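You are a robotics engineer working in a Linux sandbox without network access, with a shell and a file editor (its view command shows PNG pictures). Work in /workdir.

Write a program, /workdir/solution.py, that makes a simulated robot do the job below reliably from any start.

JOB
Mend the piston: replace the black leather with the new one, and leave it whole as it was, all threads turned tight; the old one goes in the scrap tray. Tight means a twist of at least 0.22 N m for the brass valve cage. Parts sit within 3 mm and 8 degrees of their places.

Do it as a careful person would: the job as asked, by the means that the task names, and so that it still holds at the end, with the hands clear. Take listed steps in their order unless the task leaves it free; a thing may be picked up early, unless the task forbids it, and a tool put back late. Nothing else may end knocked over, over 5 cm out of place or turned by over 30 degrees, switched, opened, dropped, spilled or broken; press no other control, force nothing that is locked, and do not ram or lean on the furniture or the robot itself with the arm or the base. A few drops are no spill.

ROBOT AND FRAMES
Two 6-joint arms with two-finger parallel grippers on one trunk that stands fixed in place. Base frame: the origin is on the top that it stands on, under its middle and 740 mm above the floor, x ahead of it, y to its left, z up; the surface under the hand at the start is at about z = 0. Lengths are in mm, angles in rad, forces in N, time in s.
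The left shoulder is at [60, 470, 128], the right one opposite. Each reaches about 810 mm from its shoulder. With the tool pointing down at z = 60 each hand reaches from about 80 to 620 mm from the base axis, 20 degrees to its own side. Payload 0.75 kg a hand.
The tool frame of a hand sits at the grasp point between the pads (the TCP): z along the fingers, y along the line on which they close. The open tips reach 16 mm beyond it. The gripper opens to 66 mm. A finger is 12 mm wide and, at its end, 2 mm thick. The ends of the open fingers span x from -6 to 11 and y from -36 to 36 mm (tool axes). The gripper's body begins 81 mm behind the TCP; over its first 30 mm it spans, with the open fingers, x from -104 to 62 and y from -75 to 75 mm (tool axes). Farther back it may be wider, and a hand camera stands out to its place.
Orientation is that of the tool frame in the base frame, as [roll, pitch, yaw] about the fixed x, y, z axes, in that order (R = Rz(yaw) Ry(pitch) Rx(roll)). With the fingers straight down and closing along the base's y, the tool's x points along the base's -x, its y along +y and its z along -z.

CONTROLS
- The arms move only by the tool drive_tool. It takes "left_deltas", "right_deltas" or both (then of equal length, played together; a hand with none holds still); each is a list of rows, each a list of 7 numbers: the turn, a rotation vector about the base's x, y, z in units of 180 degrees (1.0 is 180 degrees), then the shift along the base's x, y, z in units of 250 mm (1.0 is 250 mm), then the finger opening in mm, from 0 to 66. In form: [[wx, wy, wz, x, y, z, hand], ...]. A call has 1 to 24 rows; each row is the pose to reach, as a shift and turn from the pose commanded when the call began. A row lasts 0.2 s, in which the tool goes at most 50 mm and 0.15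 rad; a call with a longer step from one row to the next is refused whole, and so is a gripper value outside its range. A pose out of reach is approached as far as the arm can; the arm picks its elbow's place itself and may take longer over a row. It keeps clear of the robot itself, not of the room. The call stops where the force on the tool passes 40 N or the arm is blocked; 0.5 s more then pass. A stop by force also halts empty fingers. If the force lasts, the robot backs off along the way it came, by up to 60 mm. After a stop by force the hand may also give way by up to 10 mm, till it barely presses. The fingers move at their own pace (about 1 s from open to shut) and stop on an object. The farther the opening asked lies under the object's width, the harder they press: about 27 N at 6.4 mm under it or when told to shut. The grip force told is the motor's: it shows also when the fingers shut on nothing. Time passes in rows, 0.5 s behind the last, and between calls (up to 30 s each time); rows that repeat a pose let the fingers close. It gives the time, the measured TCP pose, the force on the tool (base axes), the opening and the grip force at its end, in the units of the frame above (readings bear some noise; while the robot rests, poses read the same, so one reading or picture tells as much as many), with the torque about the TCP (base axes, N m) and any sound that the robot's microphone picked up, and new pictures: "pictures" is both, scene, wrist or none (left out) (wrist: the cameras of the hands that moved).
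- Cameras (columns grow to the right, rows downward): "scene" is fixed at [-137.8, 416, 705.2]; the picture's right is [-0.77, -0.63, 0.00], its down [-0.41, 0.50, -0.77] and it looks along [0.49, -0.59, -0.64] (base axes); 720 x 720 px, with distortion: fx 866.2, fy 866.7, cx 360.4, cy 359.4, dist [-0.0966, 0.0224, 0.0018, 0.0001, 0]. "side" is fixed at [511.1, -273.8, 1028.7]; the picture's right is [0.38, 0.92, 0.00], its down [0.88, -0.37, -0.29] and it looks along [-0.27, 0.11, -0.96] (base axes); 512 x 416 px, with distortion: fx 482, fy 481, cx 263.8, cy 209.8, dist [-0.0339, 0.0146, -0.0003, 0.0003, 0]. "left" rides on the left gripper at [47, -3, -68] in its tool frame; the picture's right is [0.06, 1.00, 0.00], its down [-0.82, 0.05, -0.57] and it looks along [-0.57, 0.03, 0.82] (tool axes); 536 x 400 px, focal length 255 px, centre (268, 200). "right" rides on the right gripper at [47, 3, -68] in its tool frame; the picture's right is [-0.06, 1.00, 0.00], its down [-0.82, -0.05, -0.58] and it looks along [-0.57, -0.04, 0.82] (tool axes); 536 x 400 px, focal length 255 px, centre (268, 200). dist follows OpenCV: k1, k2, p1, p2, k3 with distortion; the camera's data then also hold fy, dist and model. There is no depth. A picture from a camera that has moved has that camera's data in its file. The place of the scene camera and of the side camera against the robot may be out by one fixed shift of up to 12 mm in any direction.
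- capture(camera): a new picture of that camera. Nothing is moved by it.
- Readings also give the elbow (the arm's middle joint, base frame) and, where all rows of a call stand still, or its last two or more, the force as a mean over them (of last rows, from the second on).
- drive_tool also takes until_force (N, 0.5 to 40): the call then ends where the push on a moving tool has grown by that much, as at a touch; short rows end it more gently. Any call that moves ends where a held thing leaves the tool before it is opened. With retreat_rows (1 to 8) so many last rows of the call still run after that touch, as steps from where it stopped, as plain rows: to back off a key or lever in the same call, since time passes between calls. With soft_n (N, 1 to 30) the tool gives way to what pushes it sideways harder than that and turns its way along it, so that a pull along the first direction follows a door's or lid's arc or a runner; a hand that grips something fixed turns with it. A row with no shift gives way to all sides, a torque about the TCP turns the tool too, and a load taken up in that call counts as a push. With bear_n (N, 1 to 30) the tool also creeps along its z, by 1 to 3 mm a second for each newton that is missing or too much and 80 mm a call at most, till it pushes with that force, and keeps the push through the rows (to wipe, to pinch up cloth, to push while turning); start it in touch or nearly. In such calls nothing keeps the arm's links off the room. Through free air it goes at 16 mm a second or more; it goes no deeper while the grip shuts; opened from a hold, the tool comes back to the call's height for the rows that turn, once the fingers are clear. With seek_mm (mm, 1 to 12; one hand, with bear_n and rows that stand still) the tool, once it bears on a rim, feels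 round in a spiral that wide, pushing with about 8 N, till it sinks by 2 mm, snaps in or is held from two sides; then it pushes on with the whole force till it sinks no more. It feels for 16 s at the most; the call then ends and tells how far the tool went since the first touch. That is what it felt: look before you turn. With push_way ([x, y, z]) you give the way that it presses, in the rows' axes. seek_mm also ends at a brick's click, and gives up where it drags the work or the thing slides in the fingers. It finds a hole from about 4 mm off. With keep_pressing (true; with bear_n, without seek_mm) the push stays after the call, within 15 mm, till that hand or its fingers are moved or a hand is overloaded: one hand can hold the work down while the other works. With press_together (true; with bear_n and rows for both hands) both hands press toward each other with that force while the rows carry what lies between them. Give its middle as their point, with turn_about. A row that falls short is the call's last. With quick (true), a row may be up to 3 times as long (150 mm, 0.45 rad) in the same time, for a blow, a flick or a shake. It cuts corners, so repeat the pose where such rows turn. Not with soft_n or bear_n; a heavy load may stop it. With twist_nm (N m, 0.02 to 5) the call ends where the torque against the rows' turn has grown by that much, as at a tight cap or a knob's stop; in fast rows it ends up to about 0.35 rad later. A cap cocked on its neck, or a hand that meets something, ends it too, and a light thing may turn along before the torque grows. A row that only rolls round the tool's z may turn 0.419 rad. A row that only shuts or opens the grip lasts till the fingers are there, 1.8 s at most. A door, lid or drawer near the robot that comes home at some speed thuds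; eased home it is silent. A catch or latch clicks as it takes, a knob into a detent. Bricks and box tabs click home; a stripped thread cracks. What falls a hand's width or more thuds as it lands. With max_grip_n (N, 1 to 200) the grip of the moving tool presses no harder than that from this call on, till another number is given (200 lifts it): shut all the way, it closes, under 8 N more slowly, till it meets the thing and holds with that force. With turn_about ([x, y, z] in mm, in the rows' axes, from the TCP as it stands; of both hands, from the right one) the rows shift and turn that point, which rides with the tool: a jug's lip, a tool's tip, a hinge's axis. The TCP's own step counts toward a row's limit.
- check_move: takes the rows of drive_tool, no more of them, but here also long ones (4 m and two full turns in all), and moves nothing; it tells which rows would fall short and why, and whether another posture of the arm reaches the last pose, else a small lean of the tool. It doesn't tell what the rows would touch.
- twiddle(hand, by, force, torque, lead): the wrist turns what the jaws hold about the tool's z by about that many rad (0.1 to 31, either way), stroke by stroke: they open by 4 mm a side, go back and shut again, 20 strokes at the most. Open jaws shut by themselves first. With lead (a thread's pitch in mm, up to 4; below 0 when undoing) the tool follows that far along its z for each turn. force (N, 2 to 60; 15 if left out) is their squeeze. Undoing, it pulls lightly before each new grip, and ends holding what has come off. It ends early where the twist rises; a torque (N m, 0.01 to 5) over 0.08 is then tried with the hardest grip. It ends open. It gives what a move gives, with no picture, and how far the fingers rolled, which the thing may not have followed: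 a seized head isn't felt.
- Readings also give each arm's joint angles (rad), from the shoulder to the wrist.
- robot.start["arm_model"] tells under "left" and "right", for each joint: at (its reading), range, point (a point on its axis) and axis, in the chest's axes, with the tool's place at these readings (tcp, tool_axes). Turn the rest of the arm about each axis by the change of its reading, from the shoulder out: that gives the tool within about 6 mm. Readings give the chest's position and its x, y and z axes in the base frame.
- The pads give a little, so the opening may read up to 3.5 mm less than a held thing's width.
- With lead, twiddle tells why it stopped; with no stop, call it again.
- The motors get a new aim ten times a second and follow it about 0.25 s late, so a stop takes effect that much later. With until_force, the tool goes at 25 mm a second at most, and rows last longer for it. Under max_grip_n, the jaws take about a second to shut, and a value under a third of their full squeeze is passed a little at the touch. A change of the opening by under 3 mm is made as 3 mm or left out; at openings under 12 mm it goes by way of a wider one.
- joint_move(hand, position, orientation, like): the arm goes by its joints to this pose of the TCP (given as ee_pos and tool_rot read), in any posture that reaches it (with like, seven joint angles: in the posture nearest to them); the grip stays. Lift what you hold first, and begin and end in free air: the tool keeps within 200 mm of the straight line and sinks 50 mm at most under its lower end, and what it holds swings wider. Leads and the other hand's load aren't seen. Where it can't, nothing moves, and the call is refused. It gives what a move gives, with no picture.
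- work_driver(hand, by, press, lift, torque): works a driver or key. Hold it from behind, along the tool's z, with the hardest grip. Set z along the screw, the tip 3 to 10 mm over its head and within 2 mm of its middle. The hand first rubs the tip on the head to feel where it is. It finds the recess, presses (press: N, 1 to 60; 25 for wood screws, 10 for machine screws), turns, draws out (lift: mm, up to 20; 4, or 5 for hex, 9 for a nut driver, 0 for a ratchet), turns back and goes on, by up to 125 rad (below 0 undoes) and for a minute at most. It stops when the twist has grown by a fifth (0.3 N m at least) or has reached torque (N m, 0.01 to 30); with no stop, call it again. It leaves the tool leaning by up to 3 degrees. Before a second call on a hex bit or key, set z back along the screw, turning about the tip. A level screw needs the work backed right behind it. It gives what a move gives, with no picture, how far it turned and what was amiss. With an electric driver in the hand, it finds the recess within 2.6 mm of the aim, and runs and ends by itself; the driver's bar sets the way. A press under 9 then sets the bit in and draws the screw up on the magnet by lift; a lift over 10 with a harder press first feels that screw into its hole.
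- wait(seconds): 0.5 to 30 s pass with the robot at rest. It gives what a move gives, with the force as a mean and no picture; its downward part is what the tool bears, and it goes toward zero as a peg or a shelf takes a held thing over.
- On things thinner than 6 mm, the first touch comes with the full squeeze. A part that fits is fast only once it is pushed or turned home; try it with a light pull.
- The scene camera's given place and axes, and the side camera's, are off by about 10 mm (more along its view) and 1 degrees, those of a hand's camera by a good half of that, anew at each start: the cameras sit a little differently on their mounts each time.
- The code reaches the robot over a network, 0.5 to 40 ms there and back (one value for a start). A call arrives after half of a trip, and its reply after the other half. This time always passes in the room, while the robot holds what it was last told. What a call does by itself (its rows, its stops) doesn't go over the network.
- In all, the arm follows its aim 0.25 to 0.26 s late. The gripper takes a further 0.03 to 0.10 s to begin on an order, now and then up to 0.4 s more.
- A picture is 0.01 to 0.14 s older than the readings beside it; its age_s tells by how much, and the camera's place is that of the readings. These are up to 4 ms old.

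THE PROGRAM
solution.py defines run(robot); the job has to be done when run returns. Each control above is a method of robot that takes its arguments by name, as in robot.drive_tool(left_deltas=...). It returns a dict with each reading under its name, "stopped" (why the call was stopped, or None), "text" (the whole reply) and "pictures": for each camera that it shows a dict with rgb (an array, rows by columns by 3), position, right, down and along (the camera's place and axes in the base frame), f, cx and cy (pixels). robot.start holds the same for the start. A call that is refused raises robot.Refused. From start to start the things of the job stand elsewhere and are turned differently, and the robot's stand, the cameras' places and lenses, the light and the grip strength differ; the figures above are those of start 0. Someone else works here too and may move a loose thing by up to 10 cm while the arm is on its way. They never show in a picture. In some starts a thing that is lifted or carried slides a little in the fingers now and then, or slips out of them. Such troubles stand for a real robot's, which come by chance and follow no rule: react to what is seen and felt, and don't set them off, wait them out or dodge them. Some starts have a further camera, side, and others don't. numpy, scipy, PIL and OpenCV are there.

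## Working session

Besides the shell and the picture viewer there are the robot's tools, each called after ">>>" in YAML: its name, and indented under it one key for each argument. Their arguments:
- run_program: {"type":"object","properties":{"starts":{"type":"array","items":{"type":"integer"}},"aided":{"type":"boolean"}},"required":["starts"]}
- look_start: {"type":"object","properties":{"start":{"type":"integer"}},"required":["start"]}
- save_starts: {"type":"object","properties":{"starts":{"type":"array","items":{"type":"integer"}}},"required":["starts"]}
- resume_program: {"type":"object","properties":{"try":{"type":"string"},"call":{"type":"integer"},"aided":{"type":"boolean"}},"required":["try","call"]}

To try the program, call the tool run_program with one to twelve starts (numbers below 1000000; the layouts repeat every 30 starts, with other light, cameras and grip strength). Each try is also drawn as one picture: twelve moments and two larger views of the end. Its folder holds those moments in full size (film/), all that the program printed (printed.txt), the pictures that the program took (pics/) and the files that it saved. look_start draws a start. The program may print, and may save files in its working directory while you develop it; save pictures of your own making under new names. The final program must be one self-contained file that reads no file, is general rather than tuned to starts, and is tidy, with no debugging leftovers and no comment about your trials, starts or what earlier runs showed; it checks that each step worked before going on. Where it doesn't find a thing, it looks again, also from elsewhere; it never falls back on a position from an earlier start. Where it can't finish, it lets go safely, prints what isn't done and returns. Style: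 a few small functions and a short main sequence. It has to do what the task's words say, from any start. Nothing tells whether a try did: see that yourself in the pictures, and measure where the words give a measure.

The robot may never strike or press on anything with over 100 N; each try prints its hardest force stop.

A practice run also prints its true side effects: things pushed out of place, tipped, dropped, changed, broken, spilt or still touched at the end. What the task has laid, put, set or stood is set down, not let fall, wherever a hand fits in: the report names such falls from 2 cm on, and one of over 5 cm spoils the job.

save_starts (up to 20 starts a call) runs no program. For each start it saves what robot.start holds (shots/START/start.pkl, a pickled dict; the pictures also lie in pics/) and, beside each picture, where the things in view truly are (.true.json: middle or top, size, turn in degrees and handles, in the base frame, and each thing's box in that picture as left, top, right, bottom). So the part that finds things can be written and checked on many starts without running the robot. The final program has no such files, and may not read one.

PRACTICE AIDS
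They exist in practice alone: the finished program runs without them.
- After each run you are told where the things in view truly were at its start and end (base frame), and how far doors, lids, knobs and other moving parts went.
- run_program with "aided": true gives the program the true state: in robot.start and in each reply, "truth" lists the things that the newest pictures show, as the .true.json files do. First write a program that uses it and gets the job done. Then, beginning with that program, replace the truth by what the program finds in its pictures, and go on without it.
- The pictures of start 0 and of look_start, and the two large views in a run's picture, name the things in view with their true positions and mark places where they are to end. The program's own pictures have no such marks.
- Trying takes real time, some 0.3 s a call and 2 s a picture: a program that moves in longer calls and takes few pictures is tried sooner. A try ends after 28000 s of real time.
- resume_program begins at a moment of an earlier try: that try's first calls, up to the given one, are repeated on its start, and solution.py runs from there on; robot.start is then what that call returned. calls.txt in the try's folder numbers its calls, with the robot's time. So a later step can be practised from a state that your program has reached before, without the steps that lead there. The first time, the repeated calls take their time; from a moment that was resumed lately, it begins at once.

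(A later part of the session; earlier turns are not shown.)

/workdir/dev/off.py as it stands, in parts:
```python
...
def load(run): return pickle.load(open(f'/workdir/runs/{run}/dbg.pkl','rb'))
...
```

```bash
cd /workdir; cp -r src src_v1; python3 - <<'E'
import json,glob,numpy as np
for s in range(30):
    T={}
    for f in glob.glob(f'shots/{s}/**/*.true.json',recursive=True):
        d=json.load(open(f)); d=d if isinstance(d,list) else d.get('things',d)
        for t in d:
            if 'centre' in t and not (t['name']=='new leather' and t['centre'][2]>20): T[t['name']]=t
    g=lambda n:np.array(T[n]['centre'][:2]) if n in T else np.array([np.nan]*2)
    print(s,'pist',g('piston body'),'new',g('new leather'),'r%.0f'%np.hypot(*(g('new leather')-[60,-470])),'tray',g('scrap tray'),'L%.0f R%.0f'%(np.hypot(*(g('scrap tray')-[60,470])),np.hypot(*(g('scrap tray')-[60,-470]))),'leaf',g('piston leaflet'),T.get('piston leaflet',{}).get('size'),T.get('piston leaflet',{}).get('yaw'))
E
cat src/c_arm.py | sed -n 60,150p
```

```text
0 pist [ 295. -120.] new [ 154. -170.] r314 tray [352. 121.] L455 R659 leaf [ 536. -428.] [420.0, 193.0, 265.0] -95.0
1 pist [ 295. -120.] new [ 219. -283.] r245 tray [nan nan] Lnan Rnan leaf [ 514. -372.] [420.0, 193.0, 265.0] -84.0
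2 pist [ 295. -120.] new [ 199. -260.] r252 tray [458. 167.] L500 R751 leaf [ 510. -450.] [420.0, 193.0, 265.0] -90.0
3 pist [245. -70.] new [ 178. -248.] r251 tray [382. 135.] L465 R685 leaf [ 480. -298.] [420.0, 193.0, 265.0] -88.0
4 pist [345. -70.] new [ 261. -259.] r291 tray [515. 182.] L538 R795 leaf [ 557. -179.] [420.0, 193.0, 265.0] -88.0
5 pist [ 295. -120.] new [ 179. -126.] r364 tray [284. 135.] L403 R645 leaf [ 538. -455.] [420.0, 193.0, 265.0] -87.0
6 pist [ 345. -170.] new [ 291. -354.] r258 tray [415. 193.] L450 R752 leaf [ 568. -472.] [420.0, 193.0, 265.0] -91.0
7 pist [ 345. -170.] new [ 230. -282.] r253 tray [318. 138.] L420 R660 leaf [ 531. -459.] [420.0, 193.0, 265.0] -82.0
8 pist [ 295. -120.] new [ 185. -190.] r307 tray [259.  97.] L423 R601 leaf [ 473. -464.] [420.0, 193.0, 265.0] -103.0
9 pist [ 295. -170.] new [ 212. -264.] r256 tray [nan nan] Lnan Rnan leaf [ 474. -529.] [420.0, 193.0, 265.0] -104.0
10 pist [ 295. -170.] new [ 168. -284.] r215 tray [nan nan] Lnan Rnan leaf [ 515. -451.] [420.0, 193.0, 265.0] -101.0
11 pist [ 195. -120.] new [ 117. -317.] r163 tray [413. 164.] L467 R726 leaf [ 402. -250.] [420.0, 193.0, 265.0] -110.0
12 pist [ 295. -170.] new [ 159. -136.] r348 tray [453. 180.] L488 R760 leaf [ 453. -508.] [420.0, 193.0, 265.0] -100.0
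13 pist [ 245. -170.] new [ 285. -344.] r258 tray [nan nan] Lnan Rnan leaf [ 470. -342.] [420.0, 193.0, 265.0] -95.0
14 pist [ 345. -170.] new [ 268. -276.] r284 tray [nan nan] Lnan Rnan leaf [ 589. -472.] [420.0, 193.0, 265.0] -93.0
15 pist [345. -70.] new [229. -88.] r418 tray [518. 280.] L496 R879 leaf [ 557. -225.] [420.0, 193.0, 265.0] -101.0
16 pist [ 345. -120.] new [ 214. -221.] r293 tray [370. 125.] L464 R671 leaf [ 574. -241.] [420.0, 193.0, 265.0] -78.0
17 pist [ 295. -120.] new [ 183. -126.] r365 tray [298.  78.] L459 R597 leaf [ 489. -310.] [420.0, 193.0, 265.0] -90.0
18 pist [ 345. -120.] new [ 182. -177.] r317 tray [528.  84.] L607 R725 leaf [ 587. -363.] [420.0, 193.0, 265.0] -92.0
19 pist [ 345. -170.] new [ 369. -343.] r334 tray [345. 134.] L441 R668 leaf [ 557. -364.] [420.0, 193.0, 265.0] -95.0
20 pist [ 245. -170.] new [ 211. -376.] r178 tray [456. 147.] L511 R733 leaf [ 410. -546.] [420.0, 193.0, 265.0] -78.0
21 pist [ 295. -120.] new [ 205. -279.] r240 tray [346. 104.] L464 R641 leaf [ 526. -355.] [420.0, 193.0, 265.0] -83.0
22 pist [ 345. -120.] new [ 170. -180.] r310 tray [557. 138.] L598 R785 leaf [ 573. -239.] [420.0, 193.0, 265.0] -80.0
23 pist [ 295. -120.] new [ 220. -213.] r303 tray [478.  80.] L572 R691 leaf [ 485. -416.] [420.0, 193.0, 265.0] -109.0
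24 pist [ 345. -170.] new [ 339. -349.] r304 tray [374.  33.] L538 R593 leaf [ 530. -468.] [420.0, 193.0, 265.0] -94.0
25 pist [ 345. -170.] new [ 256. -451.] r197 tray [311. 205.] L365 R720 leaf [ 574. -379.] [420.0, 193.0, 265.0] -81.0
26 pist [ 295. -120.] new [ 277. -255.] r305 tray [306. 136.] L415 R654 leaf [ 531. -258.] [420.0, 193.0, 265.0] -88.0
27 pist [ 345. -170.] new [ 345. -352.] r308 tray [436. 145.] L497 R721 leaf [ 526. -462.] [420.0, 193.0, 265.0] -95.0
28 pist [ 245. -170.] new [337. -74.] r483 tray [nan nan] Lnan Rnan leaf [ 502. -356.] [420.0, 193.0, 265.0] -89.0
29 pist [ 295. -120.] new [ 205. -347.] r190 tray [297.  80.] L456 R599 leaf [ 490. -392.] [420.0, 193.0, 265.0] -91.0
        return np.arctan2(*(place[:2] - self.pivots[0, :2])[::-1])

    def posture(self, goal):
        bearing = self.bearing(goal[:3, 3])
        roll = (bearing - np.arctan2(goal[1, 1], goal[0, 1]) + 1.5 * np.pi) % (2 * np.pi) - np.pi
        return self.solve(goal, np.array([bearing, .3, 1., 0, 1.6, roll]))

    def reaches(self, goal):
        joints = self.posture(goal)
        inside = np.minimum(joints - self.limits[:, 0], self.limits[:, 1] - joints) > [.04, .04, .45, .04, .06, .04]
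        return inside.all() and size(gap(self.forward(joints)[0], goal)) < 1

    def eased(self, goal):
        """The goal, with the fingers leaning outward as far as the arm needs to reach it."""
        across = spin(self.bearing(goal[:3, 3]))[:3, 1]
        for lean in np.arange(0, .9, .05):
            pose = moved(goal, np.r_[0, 0, 0, -lean * across])
            if self.reaches(pose):
                return pose
        raise Trouble("a place is out of reach")

    def drive(self, aims, **options):
        steps = [gap(self.aim, aim) for aim in aims]
        rows = [[*(step[3:] / np.pi).tolist(), *(step[:3] / 250).tolist(), float(self.opening)] for step in steps]
        self.read(self.robot.drive_tool(**{self.side + "_deltas": rows, "pictures": "none", **options}))
        self.aim = self.pose if self.reply["stopped"] else aims[-1]
        if self.reply["stopped"]:
            raise Trouble(self.reply["stopped"])

    def led(self, pose, joints):
        """The command that brings the hand to rest at pose, against the arm's sag and friction."""
        friction = np.array([.0013, .004 + 1.2e-5 * size(pose[:2, 3] - self.pivots[0, :2]), .0065])
        return moved(pose, self.sag + self.forward(joints)[1][:, :3] @ (self.way * friction))

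    def move(self, goal, pace=30., gain=1.):
        """Goes straight to goal; that share of what is missed is added to the sag."""
        self.goal, start, first = goal, self.pose, self.joints
        step = gap(start, goal)
        last = self.posture(goal if size(step[3:]) > .012 else frame(step[:3]) @ start)
        last[:3] = np.where(((last - first)[:3] * self.way <= 0) & (abs(last - first)[:3] < .002), first[:3], last[:3])
        step = gap(start, self.forward(last)[0])
        count = int(1 + max(size(step[:3]) / pace, abs(last - first).max() / .08))
        joints, aims = first, []
        for share in np.arange(1, count + 1) / count:
            pose = self.forward(first + share * (last - first))[0]
            pose[:3, 3] = start[:3, 3] + share * step[:3]
            before, joints = joints, self.solve(pose, joints)
            self.way = np.where(abs(joints - before)[:3] > .0019 / count, np.sign(joints - before)[:3], self.way)
            if not aims:
                slack = gap(self.aim, self.led(start, first))
                rows = int(1 + max(size(slack[:3]) / 40, size(slack[3:]) / .12))
                aims = [moved(self.aim, slack * row / rows) for row in range(1, rows + 1)]
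            aims.append(self.led(pose, joints))
        for index in range(0, len(aims), 24):
            self.drive(aims[index:index + 24])
        self.sag = np.clip(self.sag + gain * gap(self.pose, pose), *np.outer([-1, 1], [25] * 3 + [.08] * 3))

    def settle(self, goal, within=1.5):
        """Moves till the hand is that near to goal."""
        for _ in range(4):
            self.move(goal)
            miss = gap(self.pose, goal)
            if size(miss[:3]) < within and size(miss[3:]) < max(.015, within / 100):
                break

    def travel(self, goal, height, within=2.):
        """Up to a safe height, across, and down to goal."""
        if size(goal[:2, 3] - self.pose[:2, 3]) > 15 or size(gap(self.pose, goal)[3:]) > .3:
            for pose in (self.pose, goal):
                if pose[2, 3] < height - 5:
                    self.move(self.eased(up(height - pose[2, 3]) @ pose))
        self.settle(self.eased(goal), within)

    def lower(self, goal, step, push=7.):
        """Goes on down from the last goal to this one in short steps; False where it meets that push."""
        back = gap(goal, self.goal)
        for share in np.linspace(1, 0, int(2 + size(back[:3]) / step))[1:]:
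            sag = self.sag
            self.move(moved(goal, share * back), 4, .7)
            lag = self.pose[2, 3] - self.goal[2, 3]
            if lag > .8 and self.force[2] > self.drag + push:
                self.sag = sag
                self.move(self.pose, gain=0)
                return False
            if lag < 1:
                self.drag += .3 * (max(self.force[2], 3) - self.drag)
        return True

    def roll(self, angle, pace=.25):
        """Turns the hand about its own axis, anticlockwise from above, by the last joint alone."""
        count = int(1 + abs(angle) / pace)
```

```bash
cd /workdir && ls && cat mk.sh && cat src/a_geo.py src/b_parts.py
```

```text
__pycache__
dev
mk.sh
pics
runs
shots
solution.py
src
src_v1
start0
#!/bin/bash
cd /workdir; cat src/a_geo.py src/b_parts.py src/c_arm.py src/d_job.py "$@" > solution.py; python3 -m py_compile solution.py
import cv2
import numpy as np
from scipy.spatial.transform import Rotation


class Trouble(Exception):
    """A step that could not be done."""


# ---------------------------------------------------------------- poses (4 x 4, mm and rad)

def frame(place=(0, 0, 0), turn=(0, 0, 0)):
    pose = np.eye(4)
    pose[:3, :3], pose[:3, 3] = Rotation.from_rotvec(turn).as_matrix(), place
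    return pose


def up(z):
    return frame((0, 0, z))


def spin(angle):
    return frame(turn=(0, 0, angle))


def inv(pose):
    return np.linalg.inv(pose)


def apply(pose, points):
    return np.asarray(points, float) @ pose[:3, :3].T + pose[:3, 3]


def gap(a, b):
    """Shift and turn, in base axes, that lead from pose a to pose b."""
    return np.r_[b[:3, 3] - a[:3, 3], Rotation.from_matrix(b[:3, :3] @ a[:3, :3].T).as_rotvec()]


def moved(pose, step):
    new = frame(turn=step[3:]) @ pose
    new[:3, 3] = pose[:3, 3] + step[:3]
    return new


def grid(*axes):
    return np.stack(np.meshgrid(*axes), -1).reshape(-1, len(axes)).astype(float)


def span(reach, step):
    return step * np.arange(-(reach // step), reach // step + 1)


size = np.linalg.norm
DOWN = np.diag([-1., 1., -1., 1.])


# ---------------------------------------------------------------- shapes, known by their edges

def line(a, b, step=2.5):
    """Points along a straight edge, each with the edge's direction."""
    a, b = np.array(a, float), np.array(b, float)
    count = max(2, int(size(b - a) / step))
    share = (np.arange(count)[:, None] + .5) / count
    return np.c_[a + (b - a) * share, np.tile((b - a) / size(b - a), (count, 1))]


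def loop(corners, z, step=2.5):
    return np.vstack([line((*corners[i - 1], z), (*corners[i], z), step) for i in range(len(corners))])


def circle(radius, z):
    a = np.linspace(0, 2 * np.pi, int(16 + 1.6 * radius), endpoint=False)
    return np.c_[radius * np.cos(a), radius * np.sin(a), z + 0 * a, -np.sin(a), np.cos(a), 0 * a]


class Shape:
    """A round body given by its profile (radius, z), with the rims, walls and lines that show."""

    def __init__(self, profile=(), rims=(), walls=(), lines=(), radius=np.hypot):
        self.walls, self.radius = list(walls), radius
        self.fixed = np.vstack([circle(*rim) for rim in rims] + list(lines))
        self.solid = np.zeros((600, 300), np.uint8)
        if len(profile):
            cv2.fillPoly(self.solid, [np.round(np.array(profile) * 4).astype(np.int32)], 1)
            self.solid = cv2.erode(self.solid, np.ones((5, 5), np.uint8))
        self.middle = np.array([0, 0, self.fixed[:, 2].mean()])

    def edges(self, eye):
        """The edges that show from the point eye."""
        edges = [self.fixed]
        far, way = np.hypot(*eye[:2]), np.arctan2(eye[1], eye[0])
        for radius, low, high in self.walls:
            if far > radius + 2:
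                for a in way + np.array([-1, 1]) * np.arccos(radius / far):
                    x, y = radius * np.cos(a), radius * np.sin(a)
                    edges.append(line((x, y, low), (x, y, high)))
        edges = np.vstack(edges)
        return edges[~self.hides(edges[:, :3], eye)]

    def hides(self, points, eye):
        rays = (eye - points) / size(eye - points, axis=1)[:, None]
        path = points[:, None] + rays[:, None] * np.arange(1., 170, 1.2)[:, None]
        radius = np.minimum(self.radius(path[..., 0], path[..., 1]) * 4, 299).astype(int)
        height = np.clip(path[..., 2] * 4, -1, 599).astype(int)
        return self.solid[height, radius].any(axis=1)


# ---------------------------------------------------------------- pictures

class View:
    """A hand camera's picture, with the camera's pose and what the fingers cover."""

    def __init__(self, picture, camera, covered=None):
        self.image = cv2.GaussianBlur(picture["rgb"].astype(np.float32), (0, 0), .7)
        self.focus, self.centre = picture["f"], np.array([picture["cx"], picture["cy"]]) - .5
        self.camera, self.eye = camera, camera[:3, 3]
        self.free = np.zeros(self.image.shape[:2], np.float32)
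        self.free[4:-4, 4:-4] = 1
        for outline in covered or ():
            cv2.fillPoly(self.free, [np.round(outline).astype(np.int32)], 0)

    def pixels(self, points):
        local = (points - self.eye) @ self.camera[:3, :3]
        return self.focus * local[..., :2] / np.maximum(local[..., 2:], 1) + self.centre

    def on_level(self, pixels, z):
        rays = np.c_[(pixels - self.centre) / self.focus, np.ones(len(pixels))] @ self.camera[:3, :3].T
        return self.eye + rays * (z - self.eye[2]) / np.minimum(rays[:, 2:], -.05)

    def at(self, pixels, image=None):
        image = self.image if image is None else image
        flat = np.resize(pixels.astype(np.float32), (-(-pixels.size // 2048), 1024, 2))
        values = cv2.remap(image, flat, None, cv2.INTER_LINEAR, borderMode=cv2.BORDER_REPLICATE)
        values = values.reshape(-1, *image.shape[2:])[:pixels.size // 2]
        return values.reshape(*pixels.shape[:-1], *image.shape[2:])

    def outline(self, points, ways):
        """Where edge points fall in the picture, and the edge's normal there."""
        pixels = self.pixels(points)
        along = self.pixels(points + .1 * ways) - pixels
        return pixels, along[..., ::-1] * [-1, 1] / (size(along, axis=-1, keepdims=True) + 1e-9)

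    def nearest_edge(self, pixels, normals, reach):
        """Distance along each normal to the likeliest edge, and how clear that edge is."""
        steps = np.arange(-reach - 1, reach + 1.1, .5)
        across = pixels[:, None] + steps[:, None] * normals[:, None]
        along = (normals[:, ::-1] * [1, -1])[:, None]
        shade = sum(self.at(across + k * along) for k in (-1, 0, 1)) / 3
        slope = size((shade[:, 2:] - shade[:, :-2]) / (shade.mean(axis=1, keepdims=True) + 25), axis=2)
        left, mid, right, steps = slope[:, :-2], slope[:, 1:-1], slope[:, 2:], steps[2:-2]
        merit = (mid >= left) * (mid >= right) * np.minimum(mid, .25) * np.exp(-(steps / reach) ** 2)
        best = np.arange(len(pixels)), merit.argmax(axis=1)
        left, mid, right = left[best], mid[best], right[best]
        clear = np.clip(mid / .12, 0, 1) * (merit[best] > .01)
        return steps[best[1]] + np.clip(.25 * (left - right) / np.minimum(left - 2 * mid + right, -1e-6), -1, 1), clear


def visible(view, parts, pose, others=()):
    """Edges of parts [(shape, place in the pose's frame)] that neither they nor others hide."""
    bodies = [(shape, inv(pose @ place)) for shape, place in parts] + [(s, inv(p)) for s, p in others]
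    found = []
    for index, (shape, place) in enumerate(parts):
        edges = shape.edges(apply(bodies[index][1], view.eye))
        edges = np.c_[apply(place, edges[:, :3]), edges[:, 3:] @ place[:3, :3].T]
        for other, back in bodies[:index] + bodies[index + 1:]:
            edges = edges[~other.hides(apply(back @ pose, edges[:, :3]), apply(back, view.eye))]
        found.append(edges)
    return np.vstack(found)


def likely(view, parts, poses, shifts, others=(), count=5):
    """Of the poses, each shifted by each shift, a few unlike ones whose edges meet most contrast."""
    scores = []
    for pose in poses:
        edges = visible(view, parts, pose, others)
        edges = edges[::1 + len(edges) // 130]
        points, ways = apply(pose, edges[:, :3]), edges[:, 3:] @ pose[:3, :3].T
        for some in np.array_split(shifts, 1 + len(shifts) // 3000):
            pixels, normals = view.outline(points + some[:, None], ways)
            one, two = view.at(pixels + 2 * normals), view.at(pixels - 2 * normals)
            free = view.at(pixels, view.free)
            contrast = np.minimum(size((one - two) / (one + two + 50), axis=2), .2)
            scores.append((contrast * free).sum(axis=1) / np.maximum(free.sum(axis=1), .7 * len(edges) + 1e-9))
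    marks = np.vstack([apply(place, shape.fixed[::9, :3]) for shape, place in parts])
    chosen, images = [], []
    for index in np.argsort(-np.concatenate(scores))[:400]:
        pose = frame(shifts[index % len(shifts)]) @ poses[index // len(shifts)]
        image = view.pixels(apply(pose, marks))
        if len(chosen) < count and all(size(image - other, axis=1).mean() > 4 for other in images):
            chosen.append(pose)
            images.append(image)
    return chosen


def fit(views, parts, guess, spread, others=(), reaches=(6, 4, 3, 2, 2)):
    """Pose that lays the parts' edges on those in the pictures, and the share that match.

    spread is how far the guess may be out: sideways, in height, in tilt and in turn.
    """
    pivot = frame(np.mean([apply(place, shape.middle) for shape, place in parts], axis=0))
    stiffness = np.diag((.6 / np.array(spread, float)[[0, 0, 1, 2, 2, 3]]) ** 2)
    state, pose = np.zeros(6), guess
    for reach in reaches:
        slopes, misses, clears = [], [], []
        for view in views:
            edges = visible(view, parts, pose, others)
            points = apply(pose, edges[:, :3])
            pixels, normals = view.outline(points, edges[:, 3:] @ pose[:3, :3].T)
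            seen = view.at(pixels, view.free) > .9
            if seen.sum() < 12:
                return guess, 0.
            miss, clear = view.nearest_edge(pixels[seen], normals[seen], reach)
            slope = np.transpose([((view.pixels(points + .01 * axis) - pixels) * normals).sum(axis=1) * 100
                                  for axis in guess[:3, :3].T])
            lever = (points - apply(pose, pivot[:3, 3])) @ guess[:3, :3]
            slopes.append(np.c_[slope, np.cross(lever, slope)][seen])
            misses.append(miss)
            clears.append(clear)
        slope, miss, clear = np.vstack(slopes), np.concatenate(misses), np.concatenate(clears)
        step = np.zeros(6)
        for width in reach * np.array([1, .6, .4, .3, .25, .25]):
            weighted = slope.T * clear / (1 + ((miss - slope @ step) / width) ** 2) ** 2
            step = np.linalg.solve(weighted @ slope + stiffness, weighted @ miss - stiffness @ state)
        state += step
        pose = guess @ pivot @ frame(state[:3], state[3:]) @ inv(pivot)
    return pose, float(np.mean(clear * np.exp(-(miss - slope @ step) ** 2)))


def search(view, parts, poses, shifts, spread, others=(), count=5):
    """The best fit that starts from one of the likely poses, and its share of matching edges."""
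    fits = [fit([view], parts, pose, spread, others) for pose in likely(view, parts, poses, shifts, others, count)]
    return max(fits, key=lambda result: result[1], default=(None, 0.))


# ---------------------------------------------------------------- the things of the job (mm)

def rounded(x, y, radius=0.):
    """Corners of a rectangle of half sides x and y."""
    turns = np.linspace(0, np.pi / 2, 3) if radius else [0]
    return [(sx * (x - radius) + radius * np.cos(a + k * np.pi / 2), sy * (y - radius) + radius * np.sin(a + k * np.pi / 2))
            for k, (sx, sy) in enumerate([(1, 1), (-1, 1), (-1, -1), (1, -1)]) for a in turns]


HEXAGON = [(18.15 * np.cos(a), 18.15 * np.sin(a)) for a in np.arange(6) * np.pi / 3]
CUP = [(14.7, 0), (26, 0), (28, 4), (28, 18), (26, 18), (24, 4), (14.7, 4)]

BLOCK = Shape([(0, 0), (60, 0), (60, 29), (0, 29)], lines=[loop(rounded(44.8, 60), 29, 4), loop(rounded(45, 60), 0, 4)],
              radius=lambda x, y: np.maximum(abs(x) * 4 / 3, abs(y)))
STEM = Shape([(0, 33), (26, 33), (26, 38), (14, 38), (14, 104), (12.5, 106), (0, 106)],
             rims=[(26, 38), (14, 38)], walls=[(14, 40, 104)])
POPPET = Shape([(0, 0), (12.5, 0), (12.5, 5.5), (5, 5.5), (6.2, 20), (4.8, 21.7), (0, 21.7)],
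               rims=[(12.4, 0), (12.5, 3.1), (12.5, 5.3), (6.2, 20.1), (4.8, 21.7)])
LEATHER = Shape(CUP, rims=[(28, 18), (26.1, 18), (14.7, 4), (14.7, 0), (28, 3.9)])
WORN = Shape(CUP, rims=[(27.7, 17.5), (14.7, 4), (14.7, 0), (28, 3.5)])
RING = Shape([(14.6, 0), (22.5, 0), (22.5, 25), (21.4, 26), (15.4, 26), (14.6, 25)],
             rims=[(22.5, 24.9), (21.4, 26), (14.5, 25.1), (15.3, 26), (14.9, 0), (22.5, .8)], walls=[(22.5, 1, 25)])
CAGE = Shape([(14.5, 0), (22.5, 0), (22.5, 37), (14.5, 37), (14.5, 65), (21.6, 65), (21.6, 69), (16.5, 69),
              (16.5, 89), (0, 89), (0, 60), (14.5, 60)],
             rims=[(5.8, 89), (21.6, 68.9), (21.6, 65), (22.4, 37.3), (22.5, .5)], walls=[(22.5, 1, 37)],
             lines=[loop(HEXAGON, 89, 2)] + [line((*corner, 70), (*corner, 88)) for corner in HEXAGON])
TRAY = Shape(lines=[loop(rounded(70, 55, 12), 30, 5)])


class Part:
    """A loose part: its look, its seat on the piston, and where and how it is gripped."""

    def __init__(self, name, shape, colour, seat, height, grip, width):
        self.name, self.shape, self.colour, self.seat = name, shape, colour, seat
        self.height, self.grip, self.width = height, grip, width
        self.pose = None

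    def fits(self, opening):
        return .84 * self.width < opening < self.width + 3
```

```bash
cd /workdir && cat src/c_arm.py
```

```text
# ---------------------------------------------------------------- an arm with its hand and camera

JOINTS = [0, 1, 3, 4, 5, 6]
OPEN = 66.


def finger_lines(width, side, margin=0.):
    """Corners of a finger's outline in the tool frame: inner edge, tip, outer edge."""
    y = side * (width / 2 - margin)
    back, front = np.array([-1.7 - margin, y, 16 + margin]), np.array([8.3 + margin, y, 16 + margin])
    outer = front + [0, side * (1.55 + 2 * margin), 0]
    return back + 70 * np.array([-.354, side * .096, -1]), back, front, outer, outer + 28 * np.array([.2, side * .44, -1])


class Arm:
    def __init__(self, robot, side):
        self.robot, self.side = robot, side
        model, chest = robot.start["arm_model"][side], np.array(robot.start["chest position"])
        self.zero, self.limits = np.array(model["at"])[JOINTS], np.array(model["range"])[JOINTS]
        self.pivots, self.axes = np.array(model["point"])[JOINTS] + chest, np.array(model["axis"])[JOINTS]
        self.tool = frame(model["tcp"] + chest, Rotation.from_matrix(np.transpose(model["tool_axes"])).as_rotvec())
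        self.read(robot.start)
        self.aim, self.goal, self.opening = self.pose, self.pose, OPEN
        self.sag, self.way, self.drag = np.zeros(6), np.zeros(3), 7.
        sign = 1 if side == "right" else -1
        axes = [[-.0598 * sign, .9982, 0], [-.8167, -.0489 * sign, -.575], [-.574, -.0344 * sign, .8182]]
        self.mount = frame((47, 2.8 * sign, -68.1), Rotation.from_matrix(np.transpose(axes)).as_rotvec())

    def read(self, reply):
        self.pose = frame(reply[self.side + "_ee_pos"], Rotation.from_euler("xyz", reply[self.side + "_tool_rot"]).as_rotvec())
        self.joints = self.solve(self.pose, np.array(reply[self.side + "_joint angles"])[JOINTS])
        self.width, self.force, self.torque = (reply[self.side + key] for key in ("_grip_width", "_contact_force", "_torque"))
        self.reply = reply

    def forward(self, joints):
        """Tool pose at these joint angles, and its rate of change with each."""
        chain, pivots, axes = np.eye(4), [], []
        for pivot, axis, angle in zip(self.pivots, self.axes, joints - self.zero):
            pivots.append(apply(chain, pivot))
            axes.append(chain[:3, :3] @ axis)
            link = frame(turn=axis * angle)
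            link[:3, 3] = pivot - link[:3, :3] @ pivot
            chain = chain @ link
        pose = chain @ self.tool
        return pose, np.c_[np.cross(axes, pose[:3, 3] - np.array(pivots)), axes].T

    def solve(self, goal, joints):
        for _ in range(40):
            pose, rates = self.forward(joints)
            step = np.linalg.lstsq(rates, gap(pose, goal), rcond=None)[0]
            joints = joints + step * min(1, .3 / (abs(step).max() + 1e-9))
            if abs(step).max() < 1e-4:
                break
        return joints

    def bearing(self, place):
        """Direction from the shoulder to a place: the hand's heading there with the wrist in the middle."""
        return np.arctan2(*(place[:2] - self.pivots[0, :2])[::-1])

    def posture(self, goal):
        bearing = self.bearing(goal[:3, 3])
        roll = (bearing - np.arctan2(goal[1, 1], goal[0, 1]) + 1.5 * np.pi) % (2 * np.pi) - np.pi
        return self.solve(goal, np.array([bearing, .3, 1., 0, 1.6, roll]))

    def reaches(self, goal):
        joints = self.posture(goal)
        inside = np.minimum(joints - self.limits[:, 0], self.limits[:, 1] - joints) > [.04, .04, .45, .04, .06, .04]
        return inside.all() and size(gap(self.forward(joints)[0], goal)) < 1

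    def eased(self, goal):
        """The goal, with the fingers leaning outward as far as the arm needs to reach it."""
        across = spin(self.bearing(goal[:3, 3]))[:3, 1]
        for lean in np.arange(0, .9, .05):
            pose = moved(goal, np.r_[0, 0, 0, -lean * across])
            if self.reaches(pose):
                return pose
        raise Trouble("a place is out of reach")

    def drive(self, aims, **options):
        steps = [gap(self.aim, aim) for aim in aims]
        rows = [[*(step[3:] / np.pi).tolist(), *(step[:3] / 250).tolist(), float(self.opening)] for step in steps]
        self.read(self.robot.drive_tool(**{self.side + "_deltas": rows, "pictures": "none", **options}))
        self.aim = self.pose if self.reply["stopped"] else aims[-1]
        if self.reply["stopped"]:
            raise Trouble(self.reply["stopped"])

    def led(self, pose, joints):
        """The command that brings the hand to rest at pose, against the arm's sag and friction."""
        friction = np.array([.0013, .004 + 1.2e-5 * size(pose[:2, 3] - self.pivots[0, :2]), .0065])
        return moved(pose, self.sag + self.forward(joints)[1][:, :3] @ (self.way * friction))

    def move(self, goal, pace=30., gain=1.):
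        """Goes straight to goal; that share of what is missed is added to the sag."""
        self.goal, start, first = goal, self.pose, self.joints
        step = gap(start, goal)
        last = self.posture(goal if size(step[3:]) > .012 else frame(step[:3]) @ start)
        last[:3] = np.where(((last - first)[:3] * self.way <= 0) & (abs(last - first)[:3] < .002), first[:3], last[:3])
        step = gap(start, self.forward(last)[0])
        count = int(1 + max(size(step[:3]) / pace, abs(last - first).max() / .08))
        joints, aims = first, []
        for share in np.arange(1, count + 1) / count:
            pose = self.forward(first + share * (last - first))[0]
            pose[:3, 3] = start[:3, 3] + share * step[:3]
            before, joints = joints, self.solve(pose, joints)
            self.way = np.where(abs(joints - before)[:3] > .0019 / count, np.sign(joints - before)[:3], self.way)
            if not aims:
                slack = gap(self.aim, self.led(start, first))
                rows = int(1 + max(size(slack[:3]) / 40, size(slack[3:]) / .12))
                aims = [moved(self.aim, slack * row / rows) for row in range(1, rows + 1)]
            aims.append(self.led(pose, joints))
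        for index in range(0, len(aims), 24):
            self.drive(aims[index:index + 24])
        self.sag = np.clip(self.sag + gain * gap(self.pose, pose), *np.outer([-1, 1], [25] * 3 + [.08] * 3))

    def settle(self, goal, within=1.5):
        """Moves till the hand is that near to goal."""
        for _ in range(4):
            self.move(goal)
            miss = gap(self.pose, goal)
            if size(miss[:3]) < within and size(miss[3:]) < max(.015, within / 100):
                break

    def travel(self, goal, height, within=2.):
        """Up to a safe height, across, and down to goal."""
        if size(goal[:2, 3] - self.pose[:2, 3]) > 15 or size(gap(self.pose, goal)[3:]) > .3:
            for pose in (self.pose, goal):
                if pose[2, 3] < height - 5:
                    self.move(self.eased(up(height - pose[2, 3]) @ pose))
        self.settle(self.eased(goal), within)

    def lower(self, goal, step, push=7.):
        """Goes on down from the last goal to this one in short steps; False where it meets that push."""
        back = gap(goal, self.goal)
        for share in np.linspace(1, 0, int(2 + size(back[:3]) / step))[1:]:
            sag = self.sag
            self.move(moved(goal, share * back), 4, .7)
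            lag = self.pose[2, 3] - self.goal[2, 3]
            if lag > .8 and self.force[2] > self.drag + push:
                self.sag = sag
                self.move(self.pose, gain=0)
                return False
            if lag < 1:
                self.drag += .3 * (max(self.force[2], 3) - self.drag)
        return True

    def roll(self, angle, pace=.25):
        """Turns the hand about its own axis, anticlockwise from above, by the last joint alone."""
        count = int(1 + abs(angle) / pace)
        self.drive([self.aim @ spin(-angle * row / count) for row in range(1, count + 1)])

    def grip(self, opening, force=200):
        self.opening = opening
        self.drive([self.aim], max_grip_n=force)
        return self.width

    def look(self):
        self.drive([self.aim], pictures="wrist")
        picture = self.reply["pictures"][self.side]
        lens = View(picture, self.mount)
        covered = []
        for side in (-1, 1):
            outline = lens.pixels(np.array(finger_lines(self.width, side, .9)))
            covered.append(np.vstack([outline, outline[-1] + [side * 600, 60], [outline[0, 0] + side * 600, 900]]))
        return View(picture, self.pose @ self.mount, covered)

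    def calibrate(self, picture):
        """Finds how the camera sits on the hand from where the open fingers show."""
        lines = []
        for side in (-1, 1):
            root, back, front, outer, top = finger_lines(OPEN, side)
            lines += [line((root + back) / 2, back, 2), line(back, front, 1.2), line(outer, top, 1.5)]
        shifts = grid(span(16, .8), span(16, .8), span(32, 2)) @ self.mount[:3, :3].T
        pose, match = search(View(picture, self.mount), [(Shape(lines=lines), np.eye(4))], [np.eye(4)], shifts,
                             (5, 5, .008, .008), count=8)
        if match > .8:
            self.mount = inv(pose) @ self.mount
        return match > .8
```

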